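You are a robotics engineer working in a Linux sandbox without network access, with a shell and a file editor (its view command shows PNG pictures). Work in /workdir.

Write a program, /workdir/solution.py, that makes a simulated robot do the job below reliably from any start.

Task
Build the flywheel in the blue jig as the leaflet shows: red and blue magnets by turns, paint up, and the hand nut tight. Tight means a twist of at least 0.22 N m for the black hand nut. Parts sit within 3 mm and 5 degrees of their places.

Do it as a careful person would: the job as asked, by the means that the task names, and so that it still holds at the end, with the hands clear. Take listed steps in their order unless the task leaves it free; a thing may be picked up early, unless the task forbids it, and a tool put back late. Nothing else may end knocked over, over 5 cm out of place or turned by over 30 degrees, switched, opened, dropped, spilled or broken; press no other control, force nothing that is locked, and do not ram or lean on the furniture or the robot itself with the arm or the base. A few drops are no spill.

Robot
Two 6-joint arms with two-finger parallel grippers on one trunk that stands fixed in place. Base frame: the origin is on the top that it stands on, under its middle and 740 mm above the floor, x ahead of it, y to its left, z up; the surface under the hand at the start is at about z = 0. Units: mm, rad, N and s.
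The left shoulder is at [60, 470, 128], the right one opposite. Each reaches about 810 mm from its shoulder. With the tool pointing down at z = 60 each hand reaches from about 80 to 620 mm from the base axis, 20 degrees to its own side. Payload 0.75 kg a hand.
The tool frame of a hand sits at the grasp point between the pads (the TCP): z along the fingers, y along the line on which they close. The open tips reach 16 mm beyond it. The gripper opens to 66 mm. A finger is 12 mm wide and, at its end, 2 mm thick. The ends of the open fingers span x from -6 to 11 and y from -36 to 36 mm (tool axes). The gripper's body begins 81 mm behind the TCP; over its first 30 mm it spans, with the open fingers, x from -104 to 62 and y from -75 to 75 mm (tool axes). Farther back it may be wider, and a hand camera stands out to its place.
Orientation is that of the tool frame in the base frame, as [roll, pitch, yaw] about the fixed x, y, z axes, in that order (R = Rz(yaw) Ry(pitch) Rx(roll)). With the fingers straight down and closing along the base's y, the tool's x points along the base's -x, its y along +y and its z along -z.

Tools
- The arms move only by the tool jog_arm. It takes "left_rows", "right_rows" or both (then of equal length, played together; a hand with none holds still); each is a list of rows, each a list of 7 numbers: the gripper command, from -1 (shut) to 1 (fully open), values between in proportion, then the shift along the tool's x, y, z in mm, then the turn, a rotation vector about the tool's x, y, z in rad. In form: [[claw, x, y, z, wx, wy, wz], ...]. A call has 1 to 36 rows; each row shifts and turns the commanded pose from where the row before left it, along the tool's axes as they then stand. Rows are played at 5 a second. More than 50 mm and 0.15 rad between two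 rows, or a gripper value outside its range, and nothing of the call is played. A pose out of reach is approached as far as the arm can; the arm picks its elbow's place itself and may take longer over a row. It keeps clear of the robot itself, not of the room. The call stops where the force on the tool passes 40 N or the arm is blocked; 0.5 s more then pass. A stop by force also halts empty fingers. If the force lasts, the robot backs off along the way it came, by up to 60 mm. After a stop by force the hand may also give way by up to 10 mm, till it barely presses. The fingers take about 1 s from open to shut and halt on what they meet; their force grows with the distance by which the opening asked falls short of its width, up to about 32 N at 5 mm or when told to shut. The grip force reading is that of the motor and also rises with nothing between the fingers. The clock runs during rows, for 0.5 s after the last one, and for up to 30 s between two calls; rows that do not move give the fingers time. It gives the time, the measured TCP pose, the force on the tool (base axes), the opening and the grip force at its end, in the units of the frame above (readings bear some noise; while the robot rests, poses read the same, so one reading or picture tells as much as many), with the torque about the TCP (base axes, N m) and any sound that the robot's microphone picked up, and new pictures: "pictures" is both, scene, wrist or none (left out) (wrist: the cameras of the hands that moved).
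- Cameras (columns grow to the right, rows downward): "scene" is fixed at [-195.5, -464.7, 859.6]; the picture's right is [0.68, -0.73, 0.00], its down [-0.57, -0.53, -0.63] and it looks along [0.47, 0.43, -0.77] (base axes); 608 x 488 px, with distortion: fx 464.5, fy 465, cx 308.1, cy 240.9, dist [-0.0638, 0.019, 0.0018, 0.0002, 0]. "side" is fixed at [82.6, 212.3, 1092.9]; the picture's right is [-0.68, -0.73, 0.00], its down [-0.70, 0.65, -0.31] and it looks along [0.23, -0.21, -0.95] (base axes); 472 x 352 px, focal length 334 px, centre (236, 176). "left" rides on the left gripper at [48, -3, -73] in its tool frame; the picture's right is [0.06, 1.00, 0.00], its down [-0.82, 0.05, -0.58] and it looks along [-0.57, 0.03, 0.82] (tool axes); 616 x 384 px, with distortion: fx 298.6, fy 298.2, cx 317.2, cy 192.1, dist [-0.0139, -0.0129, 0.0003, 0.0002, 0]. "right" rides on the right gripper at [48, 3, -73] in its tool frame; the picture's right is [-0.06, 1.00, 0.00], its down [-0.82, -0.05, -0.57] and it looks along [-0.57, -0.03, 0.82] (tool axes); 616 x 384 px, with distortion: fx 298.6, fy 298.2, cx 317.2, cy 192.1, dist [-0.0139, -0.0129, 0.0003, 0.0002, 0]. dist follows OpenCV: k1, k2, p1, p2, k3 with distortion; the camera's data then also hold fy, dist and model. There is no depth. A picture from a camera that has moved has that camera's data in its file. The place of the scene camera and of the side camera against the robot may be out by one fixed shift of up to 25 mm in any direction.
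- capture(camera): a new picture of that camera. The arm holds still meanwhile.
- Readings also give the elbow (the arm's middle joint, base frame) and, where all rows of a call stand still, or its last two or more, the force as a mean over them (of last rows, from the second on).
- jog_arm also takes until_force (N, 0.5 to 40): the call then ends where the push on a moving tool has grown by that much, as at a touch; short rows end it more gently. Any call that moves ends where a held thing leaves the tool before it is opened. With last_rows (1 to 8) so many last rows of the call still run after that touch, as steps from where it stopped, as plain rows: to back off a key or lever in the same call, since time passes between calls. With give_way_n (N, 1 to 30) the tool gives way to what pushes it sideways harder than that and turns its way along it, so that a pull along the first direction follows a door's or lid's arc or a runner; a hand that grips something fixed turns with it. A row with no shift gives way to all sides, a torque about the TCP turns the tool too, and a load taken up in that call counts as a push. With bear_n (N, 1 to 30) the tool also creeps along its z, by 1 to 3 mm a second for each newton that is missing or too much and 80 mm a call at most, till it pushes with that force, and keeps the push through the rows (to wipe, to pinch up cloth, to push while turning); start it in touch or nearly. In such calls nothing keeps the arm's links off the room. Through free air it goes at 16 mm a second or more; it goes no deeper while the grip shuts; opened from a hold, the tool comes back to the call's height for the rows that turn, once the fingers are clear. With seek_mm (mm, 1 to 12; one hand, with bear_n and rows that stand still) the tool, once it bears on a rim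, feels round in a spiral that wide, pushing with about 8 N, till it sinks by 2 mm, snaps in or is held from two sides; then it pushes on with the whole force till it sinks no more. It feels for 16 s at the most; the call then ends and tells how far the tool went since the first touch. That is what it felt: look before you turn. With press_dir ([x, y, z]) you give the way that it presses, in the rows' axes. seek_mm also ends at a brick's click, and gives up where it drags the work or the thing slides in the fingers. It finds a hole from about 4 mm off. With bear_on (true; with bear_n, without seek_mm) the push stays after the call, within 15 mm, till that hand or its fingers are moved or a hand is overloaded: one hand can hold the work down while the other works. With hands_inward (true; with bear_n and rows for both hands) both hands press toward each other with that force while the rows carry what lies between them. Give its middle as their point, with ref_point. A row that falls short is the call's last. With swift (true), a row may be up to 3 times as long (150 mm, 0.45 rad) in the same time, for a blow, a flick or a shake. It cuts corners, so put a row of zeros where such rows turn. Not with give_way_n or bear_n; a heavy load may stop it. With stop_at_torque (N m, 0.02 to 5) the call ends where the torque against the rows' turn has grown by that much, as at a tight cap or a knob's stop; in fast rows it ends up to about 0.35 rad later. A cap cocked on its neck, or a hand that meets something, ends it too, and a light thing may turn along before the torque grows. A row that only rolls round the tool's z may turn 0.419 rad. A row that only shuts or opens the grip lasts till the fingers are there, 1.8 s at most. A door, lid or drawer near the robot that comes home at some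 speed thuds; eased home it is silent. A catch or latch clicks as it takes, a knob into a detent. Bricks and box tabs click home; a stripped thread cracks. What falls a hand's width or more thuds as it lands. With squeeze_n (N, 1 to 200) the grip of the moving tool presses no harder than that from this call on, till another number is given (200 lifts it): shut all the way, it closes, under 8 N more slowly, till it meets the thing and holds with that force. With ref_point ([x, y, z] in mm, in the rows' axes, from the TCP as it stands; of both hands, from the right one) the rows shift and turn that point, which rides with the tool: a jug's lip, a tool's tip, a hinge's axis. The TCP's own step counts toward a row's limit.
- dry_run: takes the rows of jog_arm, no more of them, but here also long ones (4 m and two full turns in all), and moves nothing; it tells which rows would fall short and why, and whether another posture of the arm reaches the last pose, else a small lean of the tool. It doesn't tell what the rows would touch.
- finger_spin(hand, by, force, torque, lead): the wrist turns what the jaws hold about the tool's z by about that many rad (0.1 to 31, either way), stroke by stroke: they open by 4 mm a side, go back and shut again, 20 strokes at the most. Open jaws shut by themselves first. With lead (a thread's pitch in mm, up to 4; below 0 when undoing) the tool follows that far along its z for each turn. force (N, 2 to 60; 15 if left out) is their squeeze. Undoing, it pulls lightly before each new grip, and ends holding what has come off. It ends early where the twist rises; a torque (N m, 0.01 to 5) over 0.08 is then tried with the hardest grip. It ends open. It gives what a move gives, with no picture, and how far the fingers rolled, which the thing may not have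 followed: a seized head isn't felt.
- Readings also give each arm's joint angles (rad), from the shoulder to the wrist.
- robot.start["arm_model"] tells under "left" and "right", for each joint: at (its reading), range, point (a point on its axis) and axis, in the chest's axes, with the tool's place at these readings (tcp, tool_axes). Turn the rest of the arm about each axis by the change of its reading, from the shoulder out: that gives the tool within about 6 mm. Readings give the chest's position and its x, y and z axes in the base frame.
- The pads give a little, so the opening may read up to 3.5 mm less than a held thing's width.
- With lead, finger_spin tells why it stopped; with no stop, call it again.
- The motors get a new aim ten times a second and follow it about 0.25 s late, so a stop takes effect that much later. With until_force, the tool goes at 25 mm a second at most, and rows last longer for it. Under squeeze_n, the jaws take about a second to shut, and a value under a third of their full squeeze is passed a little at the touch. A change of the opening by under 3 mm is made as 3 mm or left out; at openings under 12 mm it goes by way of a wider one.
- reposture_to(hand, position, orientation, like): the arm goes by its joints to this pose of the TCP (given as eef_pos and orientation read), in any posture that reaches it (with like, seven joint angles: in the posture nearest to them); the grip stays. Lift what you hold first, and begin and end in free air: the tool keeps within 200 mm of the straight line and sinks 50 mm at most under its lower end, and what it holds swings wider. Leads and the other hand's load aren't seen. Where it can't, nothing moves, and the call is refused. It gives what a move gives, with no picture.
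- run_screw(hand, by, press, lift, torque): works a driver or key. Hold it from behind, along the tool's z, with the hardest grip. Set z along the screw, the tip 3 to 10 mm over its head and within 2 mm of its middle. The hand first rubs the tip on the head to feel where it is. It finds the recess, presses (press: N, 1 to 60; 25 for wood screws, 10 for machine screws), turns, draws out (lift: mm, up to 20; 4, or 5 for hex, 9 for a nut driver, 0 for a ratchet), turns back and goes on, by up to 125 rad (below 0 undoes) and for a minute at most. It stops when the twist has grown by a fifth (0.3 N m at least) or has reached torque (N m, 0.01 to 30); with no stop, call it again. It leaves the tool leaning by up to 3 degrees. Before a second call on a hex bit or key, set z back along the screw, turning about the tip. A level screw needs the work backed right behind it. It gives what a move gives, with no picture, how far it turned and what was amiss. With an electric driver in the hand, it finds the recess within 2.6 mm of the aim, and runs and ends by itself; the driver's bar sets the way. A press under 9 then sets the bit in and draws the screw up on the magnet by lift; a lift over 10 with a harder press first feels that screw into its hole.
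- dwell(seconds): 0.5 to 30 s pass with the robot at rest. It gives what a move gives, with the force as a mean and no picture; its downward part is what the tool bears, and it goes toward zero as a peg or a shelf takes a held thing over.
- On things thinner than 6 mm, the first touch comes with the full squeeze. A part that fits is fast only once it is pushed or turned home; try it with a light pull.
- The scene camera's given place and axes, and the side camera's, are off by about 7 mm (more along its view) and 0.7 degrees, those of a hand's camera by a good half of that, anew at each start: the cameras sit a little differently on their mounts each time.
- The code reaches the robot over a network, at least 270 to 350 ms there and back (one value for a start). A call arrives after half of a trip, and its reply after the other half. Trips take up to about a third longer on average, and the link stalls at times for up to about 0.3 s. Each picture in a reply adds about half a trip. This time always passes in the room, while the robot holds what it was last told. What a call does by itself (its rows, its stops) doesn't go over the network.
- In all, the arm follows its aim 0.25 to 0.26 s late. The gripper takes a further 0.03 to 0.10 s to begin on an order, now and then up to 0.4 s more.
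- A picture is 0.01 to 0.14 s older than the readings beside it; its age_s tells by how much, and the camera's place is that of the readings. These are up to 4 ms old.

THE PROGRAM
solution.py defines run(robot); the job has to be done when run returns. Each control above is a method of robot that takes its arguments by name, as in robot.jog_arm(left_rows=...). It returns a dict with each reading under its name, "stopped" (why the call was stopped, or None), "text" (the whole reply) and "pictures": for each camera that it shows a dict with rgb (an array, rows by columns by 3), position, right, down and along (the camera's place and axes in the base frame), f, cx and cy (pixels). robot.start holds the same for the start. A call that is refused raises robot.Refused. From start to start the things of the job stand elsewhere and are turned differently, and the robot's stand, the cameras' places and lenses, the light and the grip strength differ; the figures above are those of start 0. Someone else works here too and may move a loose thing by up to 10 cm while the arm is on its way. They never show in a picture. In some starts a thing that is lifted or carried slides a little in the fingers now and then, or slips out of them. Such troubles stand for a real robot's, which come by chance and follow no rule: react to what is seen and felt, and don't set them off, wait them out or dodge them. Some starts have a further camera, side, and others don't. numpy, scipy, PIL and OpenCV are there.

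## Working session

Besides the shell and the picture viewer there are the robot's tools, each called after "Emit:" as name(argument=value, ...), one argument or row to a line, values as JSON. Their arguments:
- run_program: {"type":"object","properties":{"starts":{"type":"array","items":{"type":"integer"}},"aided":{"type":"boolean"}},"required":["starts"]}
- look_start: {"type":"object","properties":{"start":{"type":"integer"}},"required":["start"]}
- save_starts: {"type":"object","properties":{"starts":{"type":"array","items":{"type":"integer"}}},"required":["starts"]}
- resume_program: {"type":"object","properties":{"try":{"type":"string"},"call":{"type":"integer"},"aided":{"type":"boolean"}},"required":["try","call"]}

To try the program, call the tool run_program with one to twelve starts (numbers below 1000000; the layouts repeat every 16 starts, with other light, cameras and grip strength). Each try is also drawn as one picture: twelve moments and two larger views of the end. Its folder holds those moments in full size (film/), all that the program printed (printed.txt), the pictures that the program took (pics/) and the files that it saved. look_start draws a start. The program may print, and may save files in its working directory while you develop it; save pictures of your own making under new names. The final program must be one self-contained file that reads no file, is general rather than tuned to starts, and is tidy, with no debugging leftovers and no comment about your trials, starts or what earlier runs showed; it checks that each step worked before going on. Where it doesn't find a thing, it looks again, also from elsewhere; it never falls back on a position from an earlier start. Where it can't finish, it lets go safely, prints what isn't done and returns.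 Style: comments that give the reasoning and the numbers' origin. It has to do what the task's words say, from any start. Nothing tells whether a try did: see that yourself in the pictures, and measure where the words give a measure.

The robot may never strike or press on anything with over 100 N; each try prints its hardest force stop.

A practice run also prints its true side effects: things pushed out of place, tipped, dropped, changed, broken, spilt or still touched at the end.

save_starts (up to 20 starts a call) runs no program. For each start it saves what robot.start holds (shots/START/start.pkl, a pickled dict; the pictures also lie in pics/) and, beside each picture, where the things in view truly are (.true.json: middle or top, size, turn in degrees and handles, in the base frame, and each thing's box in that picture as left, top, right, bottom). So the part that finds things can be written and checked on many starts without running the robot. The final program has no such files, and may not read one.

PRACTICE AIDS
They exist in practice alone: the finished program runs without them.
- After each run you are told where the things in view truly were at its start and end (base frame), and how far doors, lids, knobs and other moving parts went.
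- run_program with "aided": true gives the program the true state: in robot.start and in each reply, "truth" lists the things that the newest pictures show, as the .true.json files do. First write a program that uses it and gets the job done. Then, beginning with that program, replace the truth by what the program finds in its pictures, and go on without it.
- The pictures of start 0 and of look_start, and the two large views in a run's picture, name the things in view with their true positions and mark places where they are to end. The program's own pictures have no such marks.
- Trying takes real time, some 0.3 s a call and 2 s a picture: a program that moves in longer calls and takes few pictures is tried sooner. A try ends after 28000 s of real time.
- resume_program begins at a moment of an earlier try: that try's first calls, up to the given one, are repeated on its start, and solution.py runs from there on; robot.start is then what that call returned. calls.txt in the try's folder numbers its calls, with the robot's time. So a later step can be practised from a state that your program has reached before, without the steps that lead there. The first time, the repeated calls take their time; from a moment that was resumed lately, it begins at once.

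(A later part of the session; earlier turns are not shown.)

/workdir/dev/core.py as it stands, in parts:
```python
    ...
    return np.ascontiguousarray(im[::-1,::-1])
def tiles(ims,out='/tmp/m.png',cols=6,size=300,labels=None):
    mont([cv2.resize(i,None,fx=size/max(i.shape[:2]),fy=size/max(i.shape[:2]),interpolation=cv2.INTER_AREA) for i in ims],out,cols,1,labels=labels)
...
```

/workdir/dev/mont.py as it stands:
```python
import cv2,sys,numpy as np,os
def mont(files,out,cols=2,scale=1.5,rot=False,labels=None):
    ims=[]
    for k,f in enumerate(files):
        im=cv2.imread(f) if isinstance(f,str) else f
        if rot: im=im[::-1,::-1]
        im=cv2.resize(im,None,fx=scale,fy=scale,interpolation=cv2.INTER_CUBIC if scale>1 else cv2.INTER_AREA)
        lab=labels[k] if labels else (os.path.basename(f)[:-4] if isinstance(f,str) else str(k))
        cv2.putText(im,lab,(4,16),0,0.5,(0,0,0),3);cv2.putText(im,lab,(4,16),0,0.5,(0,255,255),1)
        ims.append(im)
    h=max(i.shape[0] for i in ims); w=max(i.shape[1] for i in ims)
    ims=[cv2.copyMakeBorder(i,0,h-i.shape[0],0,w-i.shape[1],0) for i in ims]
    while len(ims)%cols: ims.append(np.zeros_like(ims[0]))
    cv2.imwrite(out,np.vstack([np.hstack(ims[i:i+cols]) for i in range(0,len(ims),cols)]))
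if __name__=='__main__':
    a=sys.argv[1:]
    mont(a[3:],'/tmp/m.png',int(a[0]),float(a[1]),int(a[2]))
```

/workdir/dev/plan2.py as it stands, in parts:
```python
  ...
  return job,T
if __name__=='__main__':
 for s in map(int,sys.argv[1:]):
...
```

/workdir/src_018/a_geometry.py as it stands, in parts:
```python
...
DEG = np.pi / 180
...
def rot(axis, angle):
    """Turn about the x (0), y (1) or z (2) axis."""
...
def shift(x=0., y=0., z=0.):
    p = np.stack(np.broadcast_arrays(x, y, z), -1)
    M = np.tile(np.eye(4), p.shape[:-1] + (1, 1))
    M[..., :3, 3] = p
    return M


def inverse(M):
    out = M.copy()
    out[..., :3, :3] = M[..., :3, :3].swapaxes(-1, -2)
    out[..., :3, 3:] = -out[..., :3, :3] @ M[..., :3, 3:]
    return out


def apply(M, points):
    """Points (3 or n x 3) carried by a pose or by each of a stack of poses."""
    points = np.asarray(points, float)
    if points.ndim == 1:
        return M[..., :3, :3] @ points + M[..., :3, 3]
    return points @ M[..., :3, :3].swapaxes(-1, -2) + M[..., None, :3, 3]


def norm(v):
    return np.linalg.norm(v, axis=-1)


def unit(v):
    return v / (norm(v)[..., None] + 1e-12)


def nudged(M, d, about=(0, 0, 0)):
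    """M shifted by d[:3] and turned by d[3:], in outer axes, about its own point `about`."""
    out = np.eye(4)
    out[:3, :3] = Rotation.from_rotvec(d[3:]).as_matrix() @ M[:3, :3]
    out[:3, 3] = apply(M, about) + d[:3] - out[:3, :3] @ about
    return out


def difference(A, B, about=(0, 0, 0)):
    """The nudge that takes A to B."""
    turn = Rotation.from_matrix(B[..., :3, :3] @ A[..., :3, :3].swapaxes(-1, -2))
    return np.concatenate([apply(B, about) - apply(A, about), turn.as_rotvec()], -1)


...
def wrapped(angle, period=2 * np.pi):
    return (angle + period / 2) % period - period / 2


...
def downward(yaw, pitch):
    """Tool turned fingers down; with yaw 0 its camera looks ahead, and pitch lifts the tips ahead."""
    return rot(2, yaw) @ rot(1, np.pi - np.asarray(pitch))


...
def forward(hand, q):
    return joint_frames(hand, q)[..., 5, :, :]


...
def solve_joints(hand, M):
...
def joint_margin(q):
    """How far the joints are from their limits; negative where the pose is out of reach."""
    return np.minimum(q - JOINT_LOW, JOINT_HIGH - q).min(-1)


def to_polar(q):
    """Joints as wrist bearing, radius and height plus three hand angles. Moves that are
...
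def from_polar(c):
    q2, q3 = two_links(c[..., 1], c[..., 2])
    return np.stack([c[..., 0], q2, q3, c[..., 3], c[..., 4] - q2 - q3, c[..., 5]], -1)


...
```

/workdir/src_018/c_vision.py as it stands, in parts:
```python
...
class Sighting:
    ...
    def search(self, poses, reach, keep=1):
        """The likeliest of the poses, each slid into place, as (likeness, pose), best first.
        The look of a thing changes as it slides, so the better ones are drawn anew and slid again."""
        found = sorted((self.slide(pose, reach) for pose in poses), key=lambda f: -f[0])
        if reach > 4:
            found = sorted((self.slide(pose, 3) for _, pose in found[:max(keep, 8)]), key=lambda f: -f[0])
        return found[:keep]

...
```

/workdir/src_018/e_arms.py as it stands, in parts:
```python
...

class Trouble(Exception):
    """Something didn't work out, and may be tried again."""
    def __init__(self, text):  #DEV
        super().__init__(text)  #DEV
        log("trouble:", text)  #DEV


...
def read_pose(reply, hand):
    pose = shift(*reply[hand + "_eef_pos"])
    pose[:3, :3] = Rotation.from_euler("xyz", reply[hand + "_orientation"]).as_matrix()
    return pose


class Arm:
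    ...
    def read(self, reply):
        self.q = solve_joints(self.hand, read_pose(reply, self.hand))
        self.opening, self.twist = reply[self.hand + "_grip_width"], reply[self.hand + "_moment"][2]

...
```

```bash
cd /workdir; cat > /tmp/x_dry.py <<'E'
import pickle
def run(robot):
    hand='right';here=read_pose(robot.start,hand);out=[];rng=np.random.default_rng(int(abs(here[0,3])*1000))
    def rows(poses,claw):
        P=np.array([here,*poses]);return np.c_[np.full(len(poses),claw),difference(np.eye(4),inverse(P[:-1])@P[1:])].tolist()
    while len(out)<220:
        trunk=len(out)%4==0
        b=rng.uniform(-100,30) if trunk else rng.uniform(-70,110)
        z=rng.choice([15,30,30,50,80,120]);yaw=rng.uniform(-180,180);p=rng.choice([0,rng.uniform(-50,50),rng.uniform(-50,50)]);claw=rng.choice([-.5,1.])
        C=shift(0,0,z) if trunk else shift(60,-470,z)
        O=downward(yaw*DEG,p*DEG)
        A=C@rot(2,b*DEG)@shift(220 if trunk else 260)@O;B=C@rot(2,b*DEG)@shift(10 if trunk else 70)@O
        q=solve_joints(hand,np.array([A,nudged(A,difference(A,B)*.6)]))
        if joint_margin(q).min()<.03: continue
        pol=to_polar(np.array([solve_joints(hand,here),solve_joints(hand,shift(z=120)@A)]))
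        way=forward(hand,from_polar(np.linspace(pol[0],pol[1],7)[1:]))
        try: t=robot.dry_run(right_rows=rows([*way,A,B],float(claw)))['text']
        except robot.Refused as e: t='REF '+str(e)
        out.append((trunk,b,z,yaw,p,claw,A,B,t))
    pickle.dump(out,open('dry.pkl','wb'))
E
cat src/a_geometry.py src/e_arms.py | grep -v "#DEV" | sed 's/^class Trouble/FULL_OPENING=66.\nclass Trouble/' > solution.py; cat /tmp/x_dry.py >> solution.py; python3 -c "exec(open('solution.py').read())"
```

```text
(no output)
```

Emit:
run_program(
  starts=[0,1,2,3],
  aided=true,
)

```text
start 0: the program ran to its end; ended at 66 s after 220 calls; force stops 0; side effects: none; picture: runs/020_start0/film.png
truly, at the start (base frame, mm): flywheel cup middle [128.0, 111.0, 17.0], turned -151.0 degrees; flywheel hub middle [367.0, 200.0, 12.0], turned -51.0 degrees; steel rivet middle [104.0, -267.0, 11.0], turned 154.0 degrees; steel rivet middle [246.0, -328.0, 11.0], turned 41.0 degrees; steel rivet middle [503.0, -369.0, 11.0], turned -135.0 degrees; steel rivet middle [498.0, -237.0, 11.0], turned 97.0 degrees; steel rivet middle [386.0, -385.0, 11.0], turned -64.0 degrees; steel rivet middle [217.0, -385.0, 11.0], turned 83.0 degrees; magnet cage middle [338.0, 350.0, 13.0], turned -63.0 degrees; red magnet middle [122.0, -22.0, 12.0], turned 180.0 degrees; blue magnet middle [181.0, -236.0, 12.0], turned -100.0 degrees; red magnet middle [309.0, -152.0, 17.0], turned 0.0 degrees; blue magnet middle [302.0, -251.0, 12.0], turned -17.0 degrees; red magnet middle [224.0, -99.0, 12.0], turned 100.0 degrees; blue magnet middle [351.0, -208.0, 17.0], turned 0.0 degrees; red magnet middle [393.0, -152.0, 17.0], turned 0.0 degrees
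truly, at the end (base frame, mm): flywheel cup middle [128.0, 111.0, 17.0], turned -151.0 degrees; flywheel hub middle [367.0, 200.0, 12.0], turned -51.0 degrees; steel rivet middle [104.0, -267.0, 11.0], turned 154.0 degrees; steel rivet middle [246.0, -328.0, 11.0], turned 41.0 degrees; steel rivet middle [503.0, -369.0, 11.0], turned -135.0 degrees; steel rivet middle [498.0, -237.0, 11.0], turned 97.0 degrees; steel rivet middle [386.0, -385.0, 11.0], turned -64.0 degrees; steel rivet middle [217.0, -385.0, 11.0], turned 83.0 degrees; magnet cage middle [338.0, 350.0, 13.0], turned -63.0 degrees; red magnet middle [122.0, -22.0, 12.0], turned 180.0 degrees; blue magnet middle [181.0, -236.0, 12.0], turned -100.0 degrees; red magnet middle [309.0, -152.0, 17.0], turned 0.0 degrees; blue magnet middle [302.0, -251.0, 12.0], turned -17.0 degrees; red magnet middle [224.0, -99.0, 12.0], turned 100.0 degrees; blue magnet middle [351.0, -208.0, 17.0], turned 0.0 degrees; red magnet middle [393.0, -152.0, 17.0], turned 0.0 degrees

start 1: the program ran to its end; ended at 86 s after 220 calls; force stops 0; side effects: none; picture: runs/020_start1/film.png
truly, at the start (base frame, mm): flywheel cup middle [177.0, 27.0, 17.0], turned -49.0 degrees; flywheel hub middle [336.0, 14.0, 12.0], turned -165.0 degrees; steel rivet middle [396.0, -467.0, 11.0], turned 133.0 degrees; steel rivet middle [352.0, -245.0, 11.0], turned 82.0 degrees; steel rivet middle [385.0, -165.0, 11.0], turned 77.0 degrees; steel rivet middle [440.0, -77.0, 11.0], turned -107.0 degrees; steel rivet middle [133.0, -578.0, 11.0], turned 55.0 degrees; steel rivet middle [438.0, -431.0, 11.0], turned -40.0 degrees; magnet cage middle [289.0, 203.0, 13.0], turned 74.0 degrees; red magnet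 middle [68.0, -140.0, 12.0], turned -67.0 degrees; blue magnet middle [169.0, -359.0, 4.0], turned -39.0 degrees; red magnet middle [139.0, -153.0, 12.0], turned -137.0 degrees; blue magnet middle [259.0, -358.0, 17.0], turned 0.0 degrees; red magnet middle [301.0, -302.0, 17.0], turned 0.0 degrees; blue magnet middle [301.0, -358.0, 17.0], turned 0.0 degrees; red magnet middle [370.0, -307.0, 17.0], turned -178.0 degrees
truly, at the end (base frame, mm): flywheel cup middle [177.0, 27.0, 17.0], turned -49.0 degrees; flywheel hub middle [336.0, 14.0, 12.0], turned -165.0 degrees; steel rivet middle [396.0, -467.0, 11.0], turned 133.0 degrees; steel rivet middle [352.0, -245.0, 11.0], turned 82.0 degrees; steel rivet middle [385.0, -165.0, 11.0], turned 77.0 degrees; steel rivet middle [440.0, -77.0, 11.0], turned -107.0 degrees; steel rivet middle [133.0, -578.0, 11.0], turned 55.0 degrees; steel rivet middle [438.0, -431.0, 11.0], turned -40.0 degrees; magnet cage middle [289.0, 203.0, 13.0], turned 74.0 degrees; red magnet middle [68.0, -140.0, 12.0], turned -67.0 degrees; blue magnet middle [169.0, -359.0, 4.0], turned -39.0 degrees; red magnet middle [139.0, -153.0, 12.0], turned -137.0 degrees; blue magnet middle [259.0, -358.0, 17.0], turned 0.0 degrees; red magnet middle [301.0, -302.0, 17.0], turned 0.0 degrees; blue magnet middle [301.0, -358.0, 17.0], turned 0.0 degrees; red magnet middle [370.0, -307.0, 17.0], turned -178.0 degrees

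start 2: the program ran to its end; ended at 75 s after 220 calls; force stops 0; side effects: none; picture: runs/020_start2/film.png
truly, at the start (base frame, mm): flywheel cup middle [218.0, -15.0, 17.0], turned 82.0 degrees; flywheel hub middle [473.0, -144.0, 12.0], turned 160.0 degrees; steel rivet middle [521.0, -563.0, 11.0], turned 140.0 degrees; steel rivet middle [233.0, -337.0, 7.0], turned -152.0 degrees; steel rivet middle [403.0, -587.0, 11.0], turned 157.0 degrees; steel rivet middle [177.0, -362.0, 11.0], turned 71.0 degrees; steel rivet middle [149.0, -628.0, 11.0], turned -55.0 degrees; steel rivet middle [205.0, -242.0, 11.0], turned 20.0 degrees; magnet cage middle [250.0, 187.0, 13.0], turned 39.0 degrees; red magnet middle [169.0, -301.0, 12.0], turned -18.0 degrees; blue magnet middle [200.0, -474.0, 12.0], turned -135.0 degrees; red magnet middle [309.0, -352.0, 17.0], turned 0.0 degrees; blue magnet middle [233.0, -378.0, 16.0], turned -88.0 degrees; red magnet middle [357.0, -310.0, 12.0], turned -31.0 degrees; blue magnet middle [351.0, -408.0, 17.0], turned 0.0 degrees; red magnet middle [393.0, -352.0, 17.0], turned 0.0 degrees
truly, at the end (base frame, mm): flywheel cup middle [218.0, -15.0, 17.0], turned 82.0 degrees; flywheel hub middle [473.0, -144.0, 12.0], turned 160.0 degrees; steel rivet middle [521.0, -563.0, 11.0], turned 140.0 degrees; steel rivet middle [233.0, -337.0, 7.0], turned -152.0 degrees; steel rivet middle [403.0, -587.0, 11.0], turned 157.0 degrees; steel rivet middle [177.0, -362.0, 11.0], turned 71.0 degrees; steel rivet middle [149.0, -628.0, 11.0], turned -55.0 degrees; steel rivet middle [205.0, -242.0, 11.0], turned 20.0 degrees; magnet cage middle [250.0, 187.0, 13.0], turned 39.0 degrees; red magnet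 middle [169.0, -301.0, 12.0], turned -18.0 degrees; blue magnet middle [200.0, -474.0, 12.0], turned -135.0 degrees; red magnet middle [309.0, -352.0, 17.0], turned 0.0 degrees; blue magnet middle [233.0, -378.0, 16.0], turned -88.0 degrees; red magnet middle [357.0, -310.0, 12.0], turned -31.0 degrees; blue magnet middle [351.0, -408.0, 17.0], turned 0.0 degrees; red magnet middle [393.0, -352.0, 17.0], turned 0.0 degrees

start 3: the program ran to its end; ended at 64 s after 220 calls; force stops 0; side effects: none; picture: runs/020_start3/film.png
truly, at the start (base frame, mm): flywheel cup middle [230.0, 255.0, 17.0], turned -1.0 degrees; flywheel hub middle [374.0, 116.0, 12.0], turned -39.0 degrees; steel rivet middle [189.0, -101.0, 11.0], turned 153.0 degrees; steel rivet middle [85.0, -278.0, 11.0], turned 173.0 degrees; steel rivet middle [571.0, -220.0, 11.0], turned -42.0 degrees; steel rivet middle [320.0, -384.0, 11.0], turned 49.0 degrees; steel rivet middle [71.0, -228.0, 11.0], turned -101.0 degrees; steel rivet middle [121.0, -355.0, 11.0], turned -66.0 degrees; magnet cage middle [440.0, 392.0, 13.0], turned -21.0 degrees; red magnet middle [142.0, -85.0, 12.0], turned 125.0 degrees; blue magnet middle [123.0, -183.0, 4.0], turned 119.0 degrees; red magnet middle [209.0, -152.0, 17.0], turned 0.0 degrees; blue magnet middle [209.0, -208.0, 17.0], turned 0.0 degrees; red magnet middle [251.0, -152.0, 17.0], turned 0.0 degrees; blue magnet middle [251.0, -208.0, 17.0], turned 0.0 degrees; red magnet middle [310.0, -115.0, 12.0], turned 128.0 degrees
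truly, at the end (base frame, mm): flywheel cup middle [230.0, 255.0, 17.0], turned -1.0 degrees; flywheel hub middle [374.0, 116.0, 12.0], turned -39.0 degrees; steel rivet middle [189.0, -101.0, 11.0], turned 153.0 degrees; steel rivet middle [85.0, -278.0, 11.0], turned 173.0 degrees; steel rivet middle [571.0, -220.0, 11.0], turned -42.0 degrees; steel rivet middle [320.0, -384.0, 11.0], turned 49.0 degrees; steel rivet middle [71.0, -228.0, 11.0], turned -101.0 degrees; steel rivet middle [121.0, -355.0, 11.0], turned -66.0 degrees; magnet cage middle [440.0, 392.0, 13.0], turned -21.0 degrees; red magnet middle [142.0, -85.0, 12.0], turned 125.0 degrees; blue magnet middle [123.0, -183.0, 4.0], turned 119.0 degrees; red magnet middle [209.0, -152.0, 17.0], turned 0.0 degrees; blue magnet middle [209.0, -208.0, 17.0], turned 0.0 degrees; red magnet middle [251.0, -152.0, 17.0], turned 0.0 degrees; blue magnet middle [251.0, -208.0, 17.0], turned 0.0 degrees; red magnet middle [310.0, -115.0, 12.0], turned 128.0 degrees
```

```bash
cd /workdir/dev; export OMP_NUM_THREADS=1; cat > dryfit.py <<'E'
from core import *
import pickle,re,glob,collections
def load():
    X=[];why=collections.Counter()
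    for f in sorted(glob.glob('../runs/020_*/dry.pkl')):
        for trunk,b,z,yaw,p,claw,A,B,t in pickle.load(open(f,'rb')):
            m=re.search(r'row (\d): ([^;]*); short by (\S+)',t)
            why[(trunk,m and (m[1],m[2]))]+=1
            if m and m[1]=='8' and 'body' in m[2]:
                T=B.copy();T[:3,3]+=unit(A[:3,3]-B[:3,3])*float(m[3]);X.append((trunk,b,z,yaw,p,claw,T))
    return X,why
if __name__=='__main__':
    X,why=load();print(why)
    import matplotlib;matplotlib.use('Agg');import matplotlib.pyplot as plt
    fig,ax=plt.subplots(2,3,figsize=(16,9))
    for k,trunk in enumerate((False,True)):
        S=[x for x in X if x[0]==trunk];C=np.array([0,0]) if trunk else np.array([60,-470])
        r=np.array([norm(x[6][:2,3]-C) for x in S]);z=np.array([x[2] for x in S]);ry=np.array([wrapped((x[3]-x[1]),360) for x in S]);p=np.array([x[4] for x in S]);b=np.array([x[1] for x in S]);cl=np.array([x[5] for x in S])
        m=p==0
        s=ax[k,0].scatter(ry[m],r[m],c=z[m],cmap='jet');plt.colorbar(s)
        m2=m&(z<=30);s=ax[k,1].scatter(ry[m2],r[m2],c=b[m2],cmap='jet',s=30+40*(cl[m2]>0));plt.colorbar(s)
        m=(z<=30);s=ax[k,2].scatter(ry[m],p[m],c=r[m],cmap='jet');plt.colorbar(s)
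    plt.tight_layout();plt.savefig('/tmp/m.png',dpi=80)
E
python3 dryfit.py
```

```text
Counter({(False, ('8', "the arm would meet the robot's body")): 648, (True, ('8', "the arm would meet the robot's body")): 204, (False, None): 9, (True, ('4', 'the arm would meet the other arm')): 5, (True, None): 3, (True, ('6', 'joint 5 at its end (1 is at the shoulder)')): 3, (True, ('5', 'the arm would meet the other arm')): 2, (False, ('7', "the arm would meet the robot's body")): 2, (True, ('6', 'the arm would meet the other arm')): 2, (False, ('8', "the arm can't take that pose from this posture")): 1, (True, ('7', "the arm would meet the robot's body")): 1})Traceback (most recent call last):
  File "/workdir/dev/dryfit.py", line 14, in <module>
    import matplotlib;matplotlib.use('Agg');import matplotlib.pyplot as plt
    ^^^^^^^^^^^^^^^^^
ModuleNotFoundError: No module named 'matplotlib'
```

View /tmp/m.png

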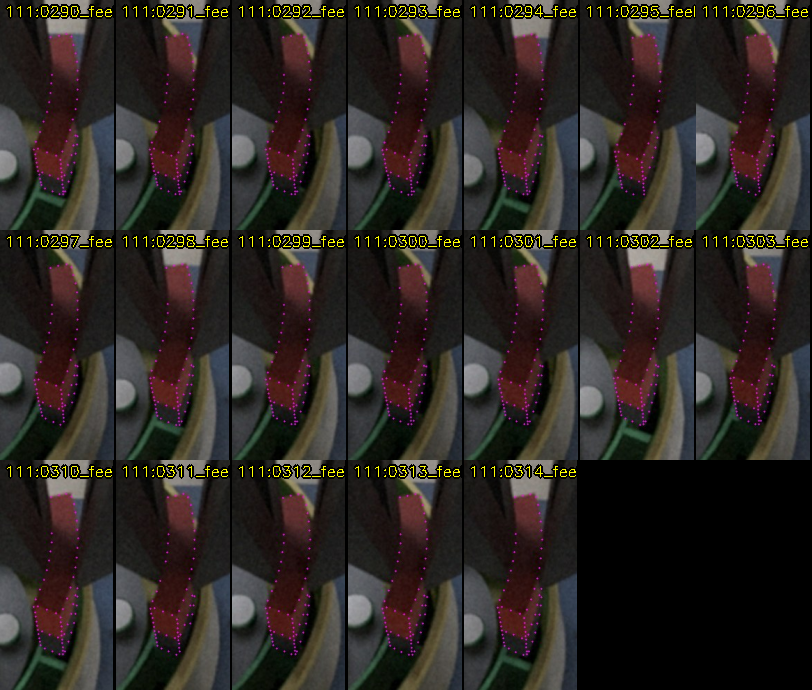

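```bash
cd /workdir/dev; export OMP_NUM_THREADS=1; python3 - <<'E'
from dryfit import *
from scipy.optimize import least_squares
X,_=load()
for trunk in (False,True):
    S=[x for x in X if x[0]==trunk];C=np.array([0,0,0]) if trunk else np.array([60,-470,0])
    print('trunk',trunk)
    for z in (15,30,50,80,120):
        L=sorted((round(abs(wrapped(x[3]-x[1],360))),round(norm(x[6][:2,3]-C[:2])),round(x[1])) for x in S if x[4]==0 and x[2]==z)
        print(z,' '.join('%d:%d(%d)'%l for l in L[::1+len(L)//16]))
E
```

```text
trunk False
15 0:166(38) 16:160(64) 29:169(98) 34:167(73) 53:171(57) 68:168(67) 88:176(-14) 103:178(49) 116:158(-36) 124:155(-27) 133:154(94) 149:175(53) 152:175(52) 164:158(2)
30 4:177(-47) 9:175(50) 25:182(-44) 32:139(47) 48:172(7) 63:177(42) 77:184(-39) 89:179(-16) 103:161(72) 112:155(82) 126:166(-6) 140:159(75) 164:166(-70) 174:179(100)
50 2:143(20) 36:172(-52) 49:135(32) 59:161(96) 72:164(10) 85:126(86) 89:169(-15) 107:163(15) 117:137(53) 129:140(24) 134:168(48) 154:137(-14) 175:160(68)
80 1:144(40) 16:154(45) 43:123(36) 46:154(96) 63:152(60) 71:160(-31) 94:142(52) 120:147(0) 130:130(17) 146:116(-18) 168:122(21) 180:145(57)
120 4:97(100) 7:97(73) 17:98(85) 25:95(30) 54:97(-13) 58:99(-54) 73:98(-22) 85:96(-36) 100:87(-35) 125:95(22) 159:93(40) 162:81(15) 172:90(-43)
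trunk True
15 2:85(-5) 39:99(-80) 59:111(-50) 62:90(-56) 69:105(9) 81:95(-55) 114:107(30) 116:83(-29) 133:96(-1) 136:85(-15) 143:108(-48) 177:80(-23) 178:98(-46)
30 3:106(-74) 28:97(-29) 36:75(-35) 36:103(-91) 50:84(-80) 66:98(20) 88:134(-95) 100:82(-81) 112:79(-81) 121:121(-45) 136:101(-38) 156:104(-40)
50 38:95(-76) 47:86(-83) 52:87(7) 68:78(-30) 85:133(-95) 117:120(-67) 132:86(-92) 136:92(-31) 144:98(-96) 146:113(-32) 158:76(-57) 159:110(15) 165:64(-37) 166:97(-95) 178:101(15)
80 27:88(-97) 80:133(-96) 102:76(23) 116:89(-34) 136:81(-53) 138:105(-36) 163:76(-64) 170:64(-35) 175:69(-51) 177:90(-84) 179:53(-34) 180:87(-73)
120 6:45(-2) 60:104(-77) 70:61(-87) 139:88(23) 148:92(-95) 165:84(-80)
```

```bash
cd /workdir/dev; export OMP_NUM_THREADS=1; python3 - <<'E'
from dryfit import *
X,_=load()
for trunk in (False,True):
  for claw in (-.5,1):
    S=[x for x in X if x[0]==trunk and x[5]==claw];C=np.array([0,0,0]) if trunk else np.array([60,-470,0])
    print('trunk',trunk,'claw',claw)
    for z in (15,30,50,80):
        L=sorted((round(abs(wrapped(x[3]-x[1],180))),round(norm(x[6][:2,3]-C[:2])),round(x[1])) for x in S if x[4]==0 and x[2]==z)
        print(z,' '.join('%d:%d(%d)'%l for l in L[::1+len(L)//(22-12*trunk)]))
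E
```

```text
trunk False claw -0.5
15 0:166(38) 11:164(-62) 16:160(64) 28:144(-47) 29:169(98) 30:168(110) 47:154(94) 50:172(-61) 60:174(20) 64:158(-36) 72:169(-33) 77:178(49) 89:169(-55)
30 3:149(-18) 6:170(68) 8:180(105) 11:174(60) 17:172(100) 24:142(38) 28:152(63) 33:152(-9) 38:160(-5) 46:169(1) 53:177(-21) 55:135(-59) 63:177(42) 68:130(109) 69:141(60) 77:161(72) 78:164(-48) 81:169(0) 87:142(95) 89:179(-16)
50 5:160(68) 23:164(82) 33:147(7) 36:172(-52) 42:159(82) 46:168(48) 57:146(-22) 59:161(96) 73:164(-8) 73:175(-32) 76:154(103) 87:175(-31) 88:166(-53) 89:169(-15)
80 5:152(-51) 6:146(30) 11:145(-21) 12:122(21) 16:154(45) 21:137(9) 34:116(-18) 46:154(96) 50:130(17) 54:154(-7) 57:155(58) 60:147(0) 61:157(42) 63:152(60) 64:154(-9) 71:160(-31) 76:152(15) 87:117(84)
trunk False claw 1
15 8:161(3) 8:174(39) 17:177(32) 20:159(8) 28:175(52) 30:131(-23) 31:175(53) 32:176(88) 34:167(73) 42:141(27) 50:152(-17) 53:171(57) 56:155(-27) 68:168(67) 78:179(-26) 88:176(-14)
30 2:162(-35) 5:169(-32) 7:168(-28) 10:176(58) 25:182(-44) 27:142(44) 32:139(47) 35:137(-26) 48:172(7) 50:157(-15) 56:177(102) 60:177(42) 66:176(-65) 77:169(-11) 87:177(-39)
50 2:143(20) 26:137(-14) 42:172(31) 45:171(-56) 49:135(56) 51:140(24) 58:165(4) 63:137(53) 68:149(94) 72:164(10) 77:151(-48) 88:145(65)
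80 0:145(57) 1:144(40) 12:137(-43) 18:145(75) 30:147(89) 35:116(54) 36:149(12) 37:154(56) 43:123(36) 43:132(96) 44:129(69) 58:153(19) 68:152(-6) 74:138(73) 83:155(-27) 86:142(52)
trunk True claw -0.5
15 3:80(-23) 39:99(-80) 44:85(-15) 47:96(-1) 59:111(-50) 62:90(-56) 66:107(30)
30 18:105(-79) 44:76(-36) 59:121(-45) 66:98(20) 80:82(-81) 83:90(-31)
50 14:97(-95) 21:110(15) 22:76(-57) 44:92(-31) 47:86(-83) 48:86(-92) 68:78(-30)
80 3:90(-84) 5:69(-51) 27:88(-97) 42:105(-36) 44:81(-53) 78:76(23) 80:133(-96)
trunk True claw 1
15 2:85(-5) 2:98(-46) 37:108(-48) 64:83(-29) 69:105(9) 81:95(-55)
30 3:106(-74) 28:97(-29) 36:75(-35) 36:103(-91) 50:84(-80) 68:79(-81)
50 2:101(15) 15:64(-37) 34:113(-32) 36:98(-96) 38:95(-76) 52:87(7) 63:120(-67) 85:133(-95)
80 0:87(-73) 1:53(-34) 10:64(-35) 17:76(-64) 64:89(-34)
```

```bash
cd /workdir; cat > /tmp/x_dry.py <<'E'
import pickle
def run(robot):
    hand='right';here=read_pose(robot.start,hand);out=[];rng=np.random.default_rng(int(abs(here[0,3])*1000))
    def rows(poses,claw):
        P=np.array([here,*poses]);return np.c_[np.full(len(poses),claw),difference(np.eye(4),inverse(P[:-1])@P[1:])].tolist()
    while len(out)<330:
        trunk=len(out)%4==0
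        b=rng.uniform(-100,30) if trunk else rng.uniform(-70,110)
        z=rng.choice([15,30,30,50,80,110]);yaw=rng.uniform(-180,180);p=rng.choice([0,rng.uniform(-50,50),rng.uniform(-50,50)]);claw=rng.choice([-.5,1.])
        C=shift(0,0,z) if trunk else shift(60,-470,z)
        O=downward(yaw*DEG,p*DEG)
        P=C@rot(2,b*DEG)@shift(np.arange(28)*-5.+(180 if trunk else 225))@O
        q=solve_joints(hand,P[[0,14]])
        if joint_margin(q).min()<.03: continue
        pol=to_polar(np.array([solve_joints(hand,here),solve_joints(hand,shift(z=120)@P[0])]))
        way=forward(hand,from_polar(np.linspace(pol[0],pol[1],7)[1:]))
        try: t=robot.dry_run(right_rows=rows([*way,*P],float(claw)))['text']
        except robot.Refused as e: t='REF '+str(e)
        out.append((trunk,b,z,yaw,p,claw,P,t))
    pickle.dump(out,open('dry.pkl','wb'))
E
cat src/a_geometry.py src/e_arms.py | grep -v "#DEV" | sed 's/^class Trouble/FULL_OPENING=66.\nclass Trouble/' > solution.py; cat /tmp/x_dry.py >> solution.py; python3 -c "exec(open('solution.py').read())"
```

```text
(no output)
```

Emit:
run_program(
  starts=[1,2],
  aided=true,
)

```text
start 1: the program ran to its end; ended at 129 s after 330 calls; force stops 0; side effects: none; picture: runs/021_start1/film.png
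truly, at the start (base frame, mm): flywheel cup middle [177.0, 27.0, 17.0], turned -49.0 degrees; flywheel hub middle [336.0, 14.0, 12.0], turned -165.0 degrees; steel rivet middle [396.0, -467.0, 11.0], turned 133.0 degrees; steel rivet middle [352.0, -245.0, 11.0], turned 82.0 degrees; steel rivet middle [385.0, -165.0, 11.0], turned 77.0 degrees; steel rivet middle [440.0, -77.0, 11.0], turned -107.0 degrees; steel rivet middle [133.0, -578.0, 11.0], turned 55.0 degrees; steel rivet middle [438.0, -431.0, 11.0], turned -40.0 degrees; magnet cage middle [289.0, 203.0, 13.0], turned 74.0 degrees; red magnet middle [68.0, -140.0, 12.0], turned -67.0 degrees; blue magnet middle [169.0, -359.0, 4.0], turned -39.0 degrees; red magnet middle [139.0, -153.0, 12.0], turned -137.0 degrees; blue magnet middle [259.0, -358.0, 17.0], turned 0.0 degrees; red magnet middle [301.0, -302.0, 17.0], turned 0.0 degrees; blue magnet middle [301.0, -358.0, 17.0], turned 0.0 degrees; red magnet middle [370.0, -307.0, 17.0], turned -178.0 degrees
truly, at the end (base frame, mm): flywheel cup middle [177.0, 27.0, 17.0], turned -49.0 degrees; flywheel hub middle [336.0, 14.0, 12.0], turned -165.0 degrees; steel rivet middle [396.0, -467.0, 11.0], turned 133.0 degrees; steel rivet middle [352.0, -245.0, 11.0], turned 82.0 degrees; steel rivet middle [385.0, -165.0, 11.0], turned 77.0 degrees; steel rivet middle [440.0, -77.0, 11.0], turned -107.0 degrees; steel rivet middle [133.0, -578.0, 11.0], turned 55.0 degrees; steel rivet middle [438.0, -431.0, 11.0], turned -40.0 degrees; magnet cage middle [289.0, 203.0, 13.0], turned 74.0 degrees; red magnet middle [68.0, -140.0, 12.0], turned -67.0 degrees; blue magnet middle [169.0, -359.0, 4.0], turned -39.0 degrees; red magnet middle [139.0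, -153.0, 12.0], turned -137.0 degrees; blue magnet middle [259.0, -358.0, 17.0], turned 0.0 degrees; red magnet middle [301.0, -302.0, 17.0], turned 0.0 degrees; blue magnet middle [301.0, -358.0, 17.0], turned 0.0 degrees; red magnet middle [370.0, -307.0, 17.0], turned -178.0 degrees

start 2: the program ran to its end; ended at 112 s after 330 calls; force stops 0; side effects: none; picture: runs/021_start2/film.png
truly, at the start (base frame, mm): flywheel cup middle [218.0, -15.0, 17.0], turned 82.0 degrees; flywheel hub middle [473.0, -144.0, 12.0], turned 160.0 degrees; steel rivet middle [521.0, -563.0, 11.0], turned 140.0 degrees; steel rivet middle [233.0, -337.0, 7.0], turned -152.0 degrees; steel rivet middle [403.0, -587.0, 11.0], turned 157.0 degrees; steel rivet middle [177.0, -362.0, 11.0], turned 71.0 degrees; steel rivet middle [149.0, -628.0, 11.0], turned -55.0 degrees; steel rivet middle [205.0, -242.0, 11.0], turned 20.0 degrees; magnet cage middle [250.0, 187.0, 13.0], turned 39.0 degrees; red magnet middle [169.0, -301.0, 12.0], turned -18.0 degrees; blue magnet middle [200.0, -474.0, 12.0], turned -135.0 degrees; red magnet middle [309.0, -352.0, 17.0], turned 0.0 degrees; blue magnet middle [233.0, -378.0, 16.0], turned -88.0 degrees; red magnet middle [357.0, -310.0, 12.0], turned -31.0 degrees; blue magnet middle [351.0, -408.0, 17.0], turned 0.0 degrees; red magnet middle [393.0, -352.0, 17.0], turned 0.0 degrees
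truly, at the end (base frame, mm): flywheel cup middle [218.0, -15.0, 17.0], turned 82.0 degrees; flywheel hub middle [473.0, -144.0, 12.0], turned 160.0 degrees; steel rivet middle [521.0, -563.0, 11.0], turned 140.0 degrees; steel rivet middle [233.0, -337.0, 7.0], turned -152.0 degrees; steel rivet middle [403.0, -587.0, 11.0], turned 157.0 degrees; steel rivet middle [177.0, -362.0, 11.0], turned 71.0 degrees; steel rivet middle [149.0, -628.0, 11.0], turned -55.0 degrees; steel rivet middle [205.0, -242.0, 11.0], turned 20.0 degrees; magnet cage middle [250.0, 187.0, 13.0], turned 39.0 degrees; red magnet middle [169.0, -301.0, 12.0], turned -18.0 degrees; blue magnet middle [200.0, -474.0, 12.0], turned -135.0 degrees; red magnet middle [309.0, -352.0, 17.0], turned 0.0 degrees; blue magnet middle [233.0, -378.0, 16.0], turned -88.0 degrees; red magnet middle [357.0, -310.0, 12.0], turned -31.0 degrees; blue magnet middle [351.0, -408.0, 17.0], turned 0.0 degrees; red magnet middle [393.0, -352.0, 17.0], turned 0.0 degrees
```

```bash
cd /workdir/dev; export OMP_NUM_THREADS=1; cat > dryfit.py <<'E'
from core import *
import pickle,re,glob,collections
def load():
    X=[];why=collections.Counter()
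    for f in sorted(glob.glob('../runs/021_*/dry.pkl')):
        for trunk,b,z,yaw,p,claw,P,t in pickle.load(open(f,'rb')):
            m=re.search(r'\(row (\d+): ([^;]*); short by (\S+)',t)
            why[(trunk,m and (int(m[1])>7,m[2]))]+=1
            if m and int(m[1])>7 and 'body' in m[2]:
                k=int(m[1])-7;T=P[k].copy();T[:3,3]=(P[k][:3,3]+P[k-1][:3,3])/2;X.append((trunk,b,z,yaw,p,claw,T))
    return X,why
if __name__=='__main__':
  X,why=load();print(why)
  for trunk in (False,True):
    S=[x for x in X if x[0]==trunk];C=np.array([0,0,0]) if trunk else np.array([60,-470,0])
    print('trunk',trunk)
    for z in (15,30,50,80,110):
        L=sorted((round(abs(wrapped(x[3]-x[1],180))),round(norm(x[6][:2,3]-C[:2])),round(x[1])) for x in S if x[4]==0 and x[2]==z)
        print(z,' '.join('%d:%d(%d)'%l for l in L[::1+len(L)//16]))
E
python3 dryfit.py
```

```text
Counter({(False, (True, "the arm would meet the robot's body")): 464, (True, (True, "the arm would meet the robot's body")): 149, (False, None): 23, (True, None): 10, (False, (False, "the arm would meet the robot's body")): 7, (True, (False, 'joint 5 at its end (1 is at the shoulder)')): 3, (True, (False, 'the arm is stretched')): 2, (True, (False, "the arm would meet the robot's body")): 1, (True, (True, 'joint 6 at its end (1 is at the shoulder)')): 1})
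trunk False
15 0:162(38) 8:172(39) 14:188(109) 17:172(32) 21:157(67) 29:168(98) 32:178(88) 46:168(0) 52:148(94) 64:153(-36) 78:177(-26)
30 5:167(-32) 6:172(100) 9:168(35) 12:162(81) 19:158(-66) 23:172(-58) 28:173(57) 35:168(81) 49:153(77) 53:178(-21) 60:173(42) 69:162(7) 81:168(0)
50 6:138(26) 23:168(45) 35:132(-15) 45:138(20) 49:132(56) 56:148(-13) 63:172(-48) 72:138(89) 73:162(-8) 77:153(-48) 88:142(65)
80 0:142(57) 11:142(-21) 12:158(105) 18:142(75) 30:143(89) 43:142(-2) 54:152(-7) 59:152(16) 65:152(-8) 74:138(73) 86:138(52)
110 1:98(101) 3:98(71) 4:98(100) 5:92(38) 8:92(-43) 11:97(110) 14:97(62) 22:97(53) 25:97(83) 35:103(-47) 56:98(-70) 56:98(-59) 84:97(6)
trunk True
15 2:82(-5) 3:78(-23) 10:82(22) 24:108(-40) 42:107(-60) 54:88(-50) 59:108(-50) 70:98(-21) 86:128(-76)
30 3:112(-6) 31:88(-14) 42:82(-75) 44:88(-83) 50:78(-80) 54:78(-83) 68:78(-81) 74:132(-91) 80:97(24) 89:122(-71)
50 21:108(15) 22:72(-57) 33:92(-73) 44:88(-31) 47:78(-83) 48:92(-63) 52:88(7) 76:68(-49)
80 10:62(-35) 76:102(-48) 78:72(23)
110 13:88(3) 15:82(-80) 27:88(-84) 32:93(-95) 41:88(23) 61:92(-75) 63:62(3) 76:58(-65) 82:58(-20)
```

```bash
cd /workdir/dev; export OMP_NUM_THREADS=1; python3 - <<'E'
from dryfit import *
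from scipy.optimize import least_squares
X,_=load()
S=[x for x in X if not x[0]];T=np.array([shift(-60,470)@x[6] for x in S])
# k spheres on the hand against a rounded box / capsule
rng=np.random.default_rng(0)
def body(p,w):
    d=np.stack([abs(w[...,0]-p[0])-p[1],abs(w[...,1])-p[2],w[...,2]-p[3]],-1)
    return norm(np.maximum(d,0))+np.minimum(d.max(-1),0)
def cyl(p,w):
    d=np.stack([np.hypot(w[...,0]-p[0],w[...,1])-p[1],w[...,2]-p[3]],-1)
    return norm(np.maximum(d,0))+np.minimum(d.max(-1),0)
for name,f in (('box',body),('cyl',cyl)):
  for K in (2,4,6):
    best=None
    for it in range(14):
        x0=np.r_[0,60,60,80,np.c_[rng.uniform(-80,60,K),rng.uniform(-60,60,K),rng.uniform(-130,0,K),rng.uniform(20,50,K)].ravel()]
        def res(x):
            H=x[4:].reshape(-1,4);return (f(x[:4],apply(T,H[:,:3]))-H[:,3]).min(1)
        r=least_squares(res,x0,loss='soft_l1',f_scale=2,max_nfev=60)
        if best is None or r.cost<best.cost: best=r
    print(name,K,'sd %.1f'%best.fun.std(),best.x[:4].round(),best.x[4:].reshape(-1,4).round().tolist())
E
```

```text
box 2 sd 9.1 [-9. 33. 21. 51.] [[1.0, 32.0, -51.0, 119.0], [-1.0, -30.0, -57.0, 123.0]]
box 4 sd 6.7 [-0. 31. 28. 48.] [[-20.0, 13.0, -153.0, 161.0], [-1.0, -37.0, -33.0, 103.0], [1.0, -53.0, -85.0, 105.0], [2.0, 37.0, -34.0, 103.0]]
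box 6 sd 6.0 [-4. 34. 28. 45.] [[2.0, 38.0, -30.0, 101.0], [0.0, 44.0, -83.0, 113.0], [0.0, -39.0, -27.0, 99.0], [-5.0, -41.0, -79.0, 116.0], [111.0, -1.0, -65.0, 36.0], [-55.0, 2.0, -154.0, 143.0]]
cyl 2 sd 9.4 [   1.   45. 2005.   63.] [[-2.0, -27.0, -56.0, 106.0], [2.0, 34.0, -48.0, 98.0]]
cyl 4 sd 6.6 [  2. 176.  95. 162.] [[-20.0, 10.0, -144.0, -2.0], [-1.0, -24.0, -5.0, -47.0], [-2.0, -40.0, -71.0, -40.0], [3.0, 40.0, -38.0, -44.0]]
cyl 6 sd 6.1 [  2. 196.  26. 185.] [[-1.0, -33.0, -2.0, -74.0], [3.0, 36.0, 9.0, -84.0], [-12.0, 1.0, -154.0, -17.0], [0.0, -38.0, -74.0, -61.0], [3.0, 39.0, -42.0, -64.0], [-89.0, -25.0, -86.0, -85.0]]
```

```bash
cd /workdir/dev; export OMP_NUM_THREADS=1; python3 - <<'E'
from dryfit import *
X,_=load()
S=[x for x in X if not x[0] and x[4]==0 and x[2]<=50]
for claw in (-.5,1):
    print('claw',claw)
    L=sorted((round(wrapped(x[3]-x[1],360)),round(norm(x[6][:2,3]-(60,-470))),round(x[1]),x[2]) for x in S if x[5]==claw)
    print(' '.join('%d:%d(%d,z%d)'%l for l in L))
E
```

```text
claw -0.5
-172:142(6,z30) -172:178(105,z30) -169:163(-62,z15) -169:172(60,z30) -161:158(-66,z30) -159:173(52,z30) -154:167(105,z30) -152:142(-10,z30) -142:158(-62,z15) -133:152(94,z15) -116:153(-36,z15) -103:158(72,z30) -94:177(32,z30) -85:172(-11,z30) -80:177(-49,z30) -71:152(84,z15) -64:168(-69,z15) -59:157(96,z50) -36:168(-52,z50) -22:168(89,z30) -17:168(100,z30) -16:158(64,z15) -11:173(-63,z15) -5:167(67,z30) 0:162(38,z15) 8:167(85,z30) 9:168(83,z30) 12:162(81,z30) 15:132(-9,z15) 19:172(98,z15) 28:173(57,z30) 29:168(98,z15) 38:158(-5,z30) 50:167(68,z30) 55:138(-66,z15) 58:142(94,z30) 60:172(20,z15) 63:148(-44,z30) 63:168(8,z30) 81:168(0,z30) 89:168(-15,z50) 91:167(-55,z15) 91:172(35,z15) 93:138(95,z30) 104:148(103,z50) 107:162(-8,z50) 113:177(-29,z30)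 127:178(-21,z30) 130:172(-61,z15) 159:157(67,z15) 166:188(109,z15) 174:168(68,z30)
claw 1
-174:172(100,z30) -172:157(3,z15) -160:158(8,z15) -154:168(104,z30) -149:173(53,z15) -145:132(-15,z50) -137:172(10,z30) -120:168(13,z30) -120:173(42,z30) -88:142(65,z50) -78:177(-26,z15) -77:177(-37,z50) -68:148(94,z50) -50:138(68,z30) -45:168(-56,z50) -42:138(27,z15) -35:168(81,z30) -32:183(-34,z30) -31:167(82,z30) -23:172(-58,z30) -23:178(-29,z15) -19:132(20,z30) -5:167(-32,z30) -5:168(60,z15) 5:172(63,z30) 8:172(39,z15) 9:168(35,z30) 17:172(32,z15) 17:178(38,z30) 23:168(45,z50) 30:128(-23,z15) 33:128(-45,z50) 35:132(-26,z30) 46:168(0,z15) 48:173(7,z30) 50:152(-15,z30) 52:148(94,z15) 56:148(-13,z50) 69:162(7,z30) 72:162(10,z50) 77:153(-48,z50) 103:168(-8,z30) 108:138(89,z50) 117:172(-48,z50) 124:172(102,z30) 129:138(24,z50) 131:132(56,z50) 131:153(77,z30) 135:138(20,z50) 148:178(88,z15) 153:158(36,z15) 159:177(-48,z30) 167:157(-20,z50) 171:172(-62,z30) 174:138(26,z50)
```

```bash
cd /workdir/dev; export OMP_NUM_THREADS=1; python3 - <<'E'
from dryfit import *
from scipy.optimize import least_squares
X,_=load()
for trunk in (0,1):
  C=(0,0) if trunk else (60,-470)
  for z in (15,30,50,80):
    S=[x for x in X if x[0]==trunk and x[4]==0 and x[2]==z]
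    L=sorted((round(abs(wrapped(x[3],180))),round(norm(x[6][:2,3]-C)),'oc'[int(x[5]<0)],round(x[1])) for x in S)
    print(z,' '.join('%d:%d%s(%d)'%l for l in L[::1+len(L)//15]))
S=[x for x in X if not x[0] and x[2]<100];T=np.array([shift(-60,470)@x[6] for x in S]);op=np.array([33*(1+x[5]) for x in S])
def cyl(R,H,w):
    d=np.stack([np.hypot(w[...,0],w[...,1])-R,w[...,2]-H],-1)
    return norm(np.maximum(d,0))+np.minimum(d.max(-1),0)
rng=np.random.default_rng(1)
for K in (1,2,3):
    best=None
    for it in range(25):
        x0=np.r_[60,90,np.c_[rng.uniform(0,40,K),rng.uniform(0,70,K),rng.uniform(-130,0,K),rng.uniform(10,50,K)].ravel()]
        def res(x):
            H=x[2:].reshape(-1,4);P=np.vstack([H[:,:3]*[1,1,1]*np.array([a,b,1]) for a in (-1,1) for b in (-1,1)])
            return (cyl(x[0],x[1],apply(T,P))-np.tile(H[:,3],4)).min(1)
        r=least_squares(res,x0,loss='soft_l1',f_scale=2,max_nfev=60)
        if best is None or r.cost<best.cost: best=r
    print(K,'sd %.1f'%best.fun.std(),np.percentile(best.fun,[1,10,50,90,99]).round(1),best.x[:2].round(),best.x[2:].reshape(-1,4).round().tolist())
E
```

```text
15 6:132c(-9) 10:158o(36) 15:138o(27) 28:158o(8) 37:162c(38) 46:157c(67) 48:158c(64) 52:178o(-29) 55:168o(60) 70:172c(-61) 80:172c(20)
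30 1:132o(20) 18:138o(68) 28:153o(77) 37:167o(-32) 47:158c(-66) 52:167o(82) 61:168c(68) 66:183o(-34) 69:177o(-48) 73:173c(52) 75:172o(100) 83:168c(100) 85:173c(57)
50 8:132o(56) 17:138o(89) 20:132o(-15) 25:138o(20) 27:138o(24) 29:153o(-48) 37:157c(96) 66:177o(-37) 68:172o(-48) 78:168o(-56) 82:162o(10)
80 4:112c(84) 30:132c(9) 34:138o(52) 46:142c(-2) 56:142o(57) 60:142c(0) 61:152c(-7) 65:153c(58) 75:152o(16) 77:152o(19) 87:142o(75)
15 4:88c(-50) 7:82o(-5) 12:82c(22) 19:128o(-76) 26:78c(-23) 49:98c(-21) 63:108c(-40) 72:108c(-50) 78:107o(-60)
30 3:132c(-95) 9:127o(-82) 20:122o(-71) 30:78o(-80) 33:82o(-75) 37:82c(29) 43:92o(-86) 55:98c(-35) 69:98c(-19) 81:97c(-19)
50 5:108c(15) 28:68o(-49) 35:72c(-57) 37:78c(-83) 59:88o(7) 69:92o(-63) 74:92c(-73) 75:88c(-31)
80 28:102c(-48) 45:62o(-35) 79:72c(23)
1 sd 9.8 [-15.7  -9.7   0.1  12.6  33.1] [111.  97.] [[0.0, 34.0, -47.0, 31.0]]
2 sd 6.9 [-14.9  -8.    0.3   7.7  20.6] [134. 103.] [[0.0, 31.0, -85.0, 15.0], [-0.0, 31.0, -26.0, 1.0]]
3 sd 5.9 [-12.7  -6.3   0.4   6.   21. ] [459. 429.] [[4.0, 38.0, -12.0, -337.0], [6.0, 35.0, -103.0, -311.0], [11.0, 43.0, -49.0, -331.0]]
```

```bash
cd /workdir/dev; export OMP_NUM_THREADS=1; timeout 500 python3 - <<'E'
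from dryfit import *
from scipy.optimize import least_squares
X,_=load()
S=[x for x in X if not x[0] and x[2]<100];T=np.array([shift(-60,470)@x[6] for x in S]);op=np.array([33*(1+x[5]) for x in S])
def box(a,b,H,w):
    d=np.stack([abs(w[...,0])-a,abs(w[...,1])-b,w[...,2]-H],-1)
    return norm(np.maximum(d,0))+np.minimum(d.max(-1),0)
rng=np.random.default_rng(1)
for K in (2,3,4):
    best=None
    for it in range(20):
        x0=np.r_[50,50,70,np.c_[rng.uniform(0,20,K),rng.uniform(0,70,K),rng.uniform(-130,0,K),rng.uniform(30,70,K),rng.uniform(0,1,K)].ravel()]
        def res(x):
            H=x[3:].reshape(-1,5);out=[]
            for a in (-1,1):
                for b in (-1,1):
                    P=np.stack([a*H[:,0]+0*op[:,None],b*(H[:,1]+H[:,4]*op[:,None]/2),H[:,2]+0*op[:,None]],-1)
                    out.append(box(*x[:3],np.einsum('nij,nkj->nki',T[:,:3,:3],P)+T[:,None,:3,3])-H[:,3])
            return np.hstack(out).min(1)
        r=least_squares(res,x0,loss='soft_l1',f_scale=2,max_nfev=60)
        if best is None or r.cost<best.cost: best=r
    print(K,'sd %.1f'%best.fun.std(),np.percentile(best.fun,[1,10,50,90,99]).round(1),best.x[:3].round(),best.x[3:].reshape(-1,5).round(1).tolist())
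E
```

```text
2 sd 6.9 [-12.2  -7.3  -0.1   7.9  26. ] [22. 20. 47.] [[4.0, 41.7, -12.2, 99.0, -0.0], [8.3, 42.1, -76.0, 118.6, -0.0]]
3 sd 5.8 [-10.8  -6.9  -0.1   7.6  16.5] [21. 18. 48.] [[3.2, 39.3, -17.2, 104.0, -0.0], [129.6, 30.7, -60.1, 28.1, -1.6], [14.4, 54.9, -73.2, 106.5, -0.0]]
4 sd 5.4 [-11.   -5.6  -0.2   5.6  15.4] [24. 20. 53.] [[19.3, 52.2, -44.6, 91.3, 0.0], [5.5, 42.9, 1.4, 87.7, -0.1], [10.1, 68.6, -89.4, 96.0, -0.1], [138.5, 67.6, -61.6, 23.5, -2.5]]
```

```bash
cd /workdir/dev; export OMP_NUM_THREADS=1; timeout 500 python3 - <<'E'
from dryfit import *
X,_=load()
S=[x for x in X if not x[0] and x[2]<=30 and x[4]!=0]
def m(T):
    w=apply(shift(-60,470)@T,np.array([[0,42,-12],[0,-42,-12],[0,42,-76],[0,-42,-76.]]));w[:,2]=np.maximum(w[:,2]-47,0)
    return (norm(w)-[124,124,143,143]).min()
L=[]
for x in S:
    y,p=wrapped(x[3],360),x[4]
    if abs(y)>90: y,p=wrapped(y+180,360),-p
    if p<0: L.append((round(abs(y)),round(p),round(norm(x[6][:2,3]-(60,-470))),x[2],round(x[1]),round(m(x[6]))))
print(' '.join('y%d p%d: %d (z%d b%d m%d);'%l for l in sorted(L) if l[0]<62))
for p in (0,-20,-30,-40,-50): print(p,[round(m(shift(200,-470,31+dz)@downward(45*DEG,p*DEG))) for dz in (0,20,40)])
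E
```

```text
y2 p-25: 107 (z15 b64 m-5); y3 p-33: 112 (z15 b34 m0); y4 p-39: 118 (z30 b16 m5); y6 p-38: 112 (z15 b8 m-1); y6 p-36: 122 (z30 b27 m8); y9 p-34: 123 (z30 b5 m6); y10 p-49: 122 (z30 b43 m7); y12 p-4: 142 (z30 b-18 m14); y14 p-31: 128 (z30 b46 m6); y15 p-33: 123 (z30 b74 m2); y17 p-12: 127 (z15 b77 m0); y18 p-9: 138 (z30 b-39 m9); y18 p-8: 127 (z30 b-24 m-1); y21 p-19: 128 (z30 b-46 m-1); y22 p-25: 128 (z15 b46 m-1); y24 p-42: 132 (z30 b-48 m6); y24 p-14: 132 (z30 b74 m1); y25 p-38: 122 (z15 b-32 m-5); y29 p-30: 123 (z30 b101 m-10); y29 p-9: 148 (z30 b80 m10); y30 p-44: 128 (z30 b101 m-3); y30 p-18: 138 (z30 b82 m2); y30 p-13: 142 (z30 b78 m5); y30 p-4: 142 (z30 b17 m2); y33 p-29: 122 (z15 b57 m-13); y34 p-10: 138 (z30 b99 m-3); y35 p-44: 137 (z30 b98 m2); y35 p-15: 142 (z15 b67 m2); y36 p-35: 143 (z30 b-35 m5); y39 p-46: 142 (z30 b103 m5); y39 p-44: 132 (z30 b77 m-6); y39 p-32: 143 (z30 b106 m2); y40 p-8: 158 (z30 b0 m12); y41 p-39: 137 (z15 b-37 m-2); y41 p-20: 142 (z30 b36 m-1); y44 p-24: 148 (z15 b21 m2); y44 p-24: 152 (z30 b101 m7); y45 p-17: 158 (z30 b22 m10); y46 p-12: 162 (z30 b-6 m14); y48 p-33: 138 (z15 b-67 m-8); y49 p-14: 148 (z30 b58 m-2); y52 p-36: 148 (z15 b11 m-1); y54 p-18: 152 (z15 b50 m0); y54 p-11: 158 (z30 b79 m3); y57 p-9: 172 (z30 b-38 m15); y58 p-45: 142 (z15 b20 m-9); y59 p-16: 153 (z30 b-63 m-3);
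0 [-14, -9, -4]
-20 [-6, -5, -1]
-30 [-5, -4, 0]
-40 [-3, -2, 1]
-50 [-2, -1, 2]
```

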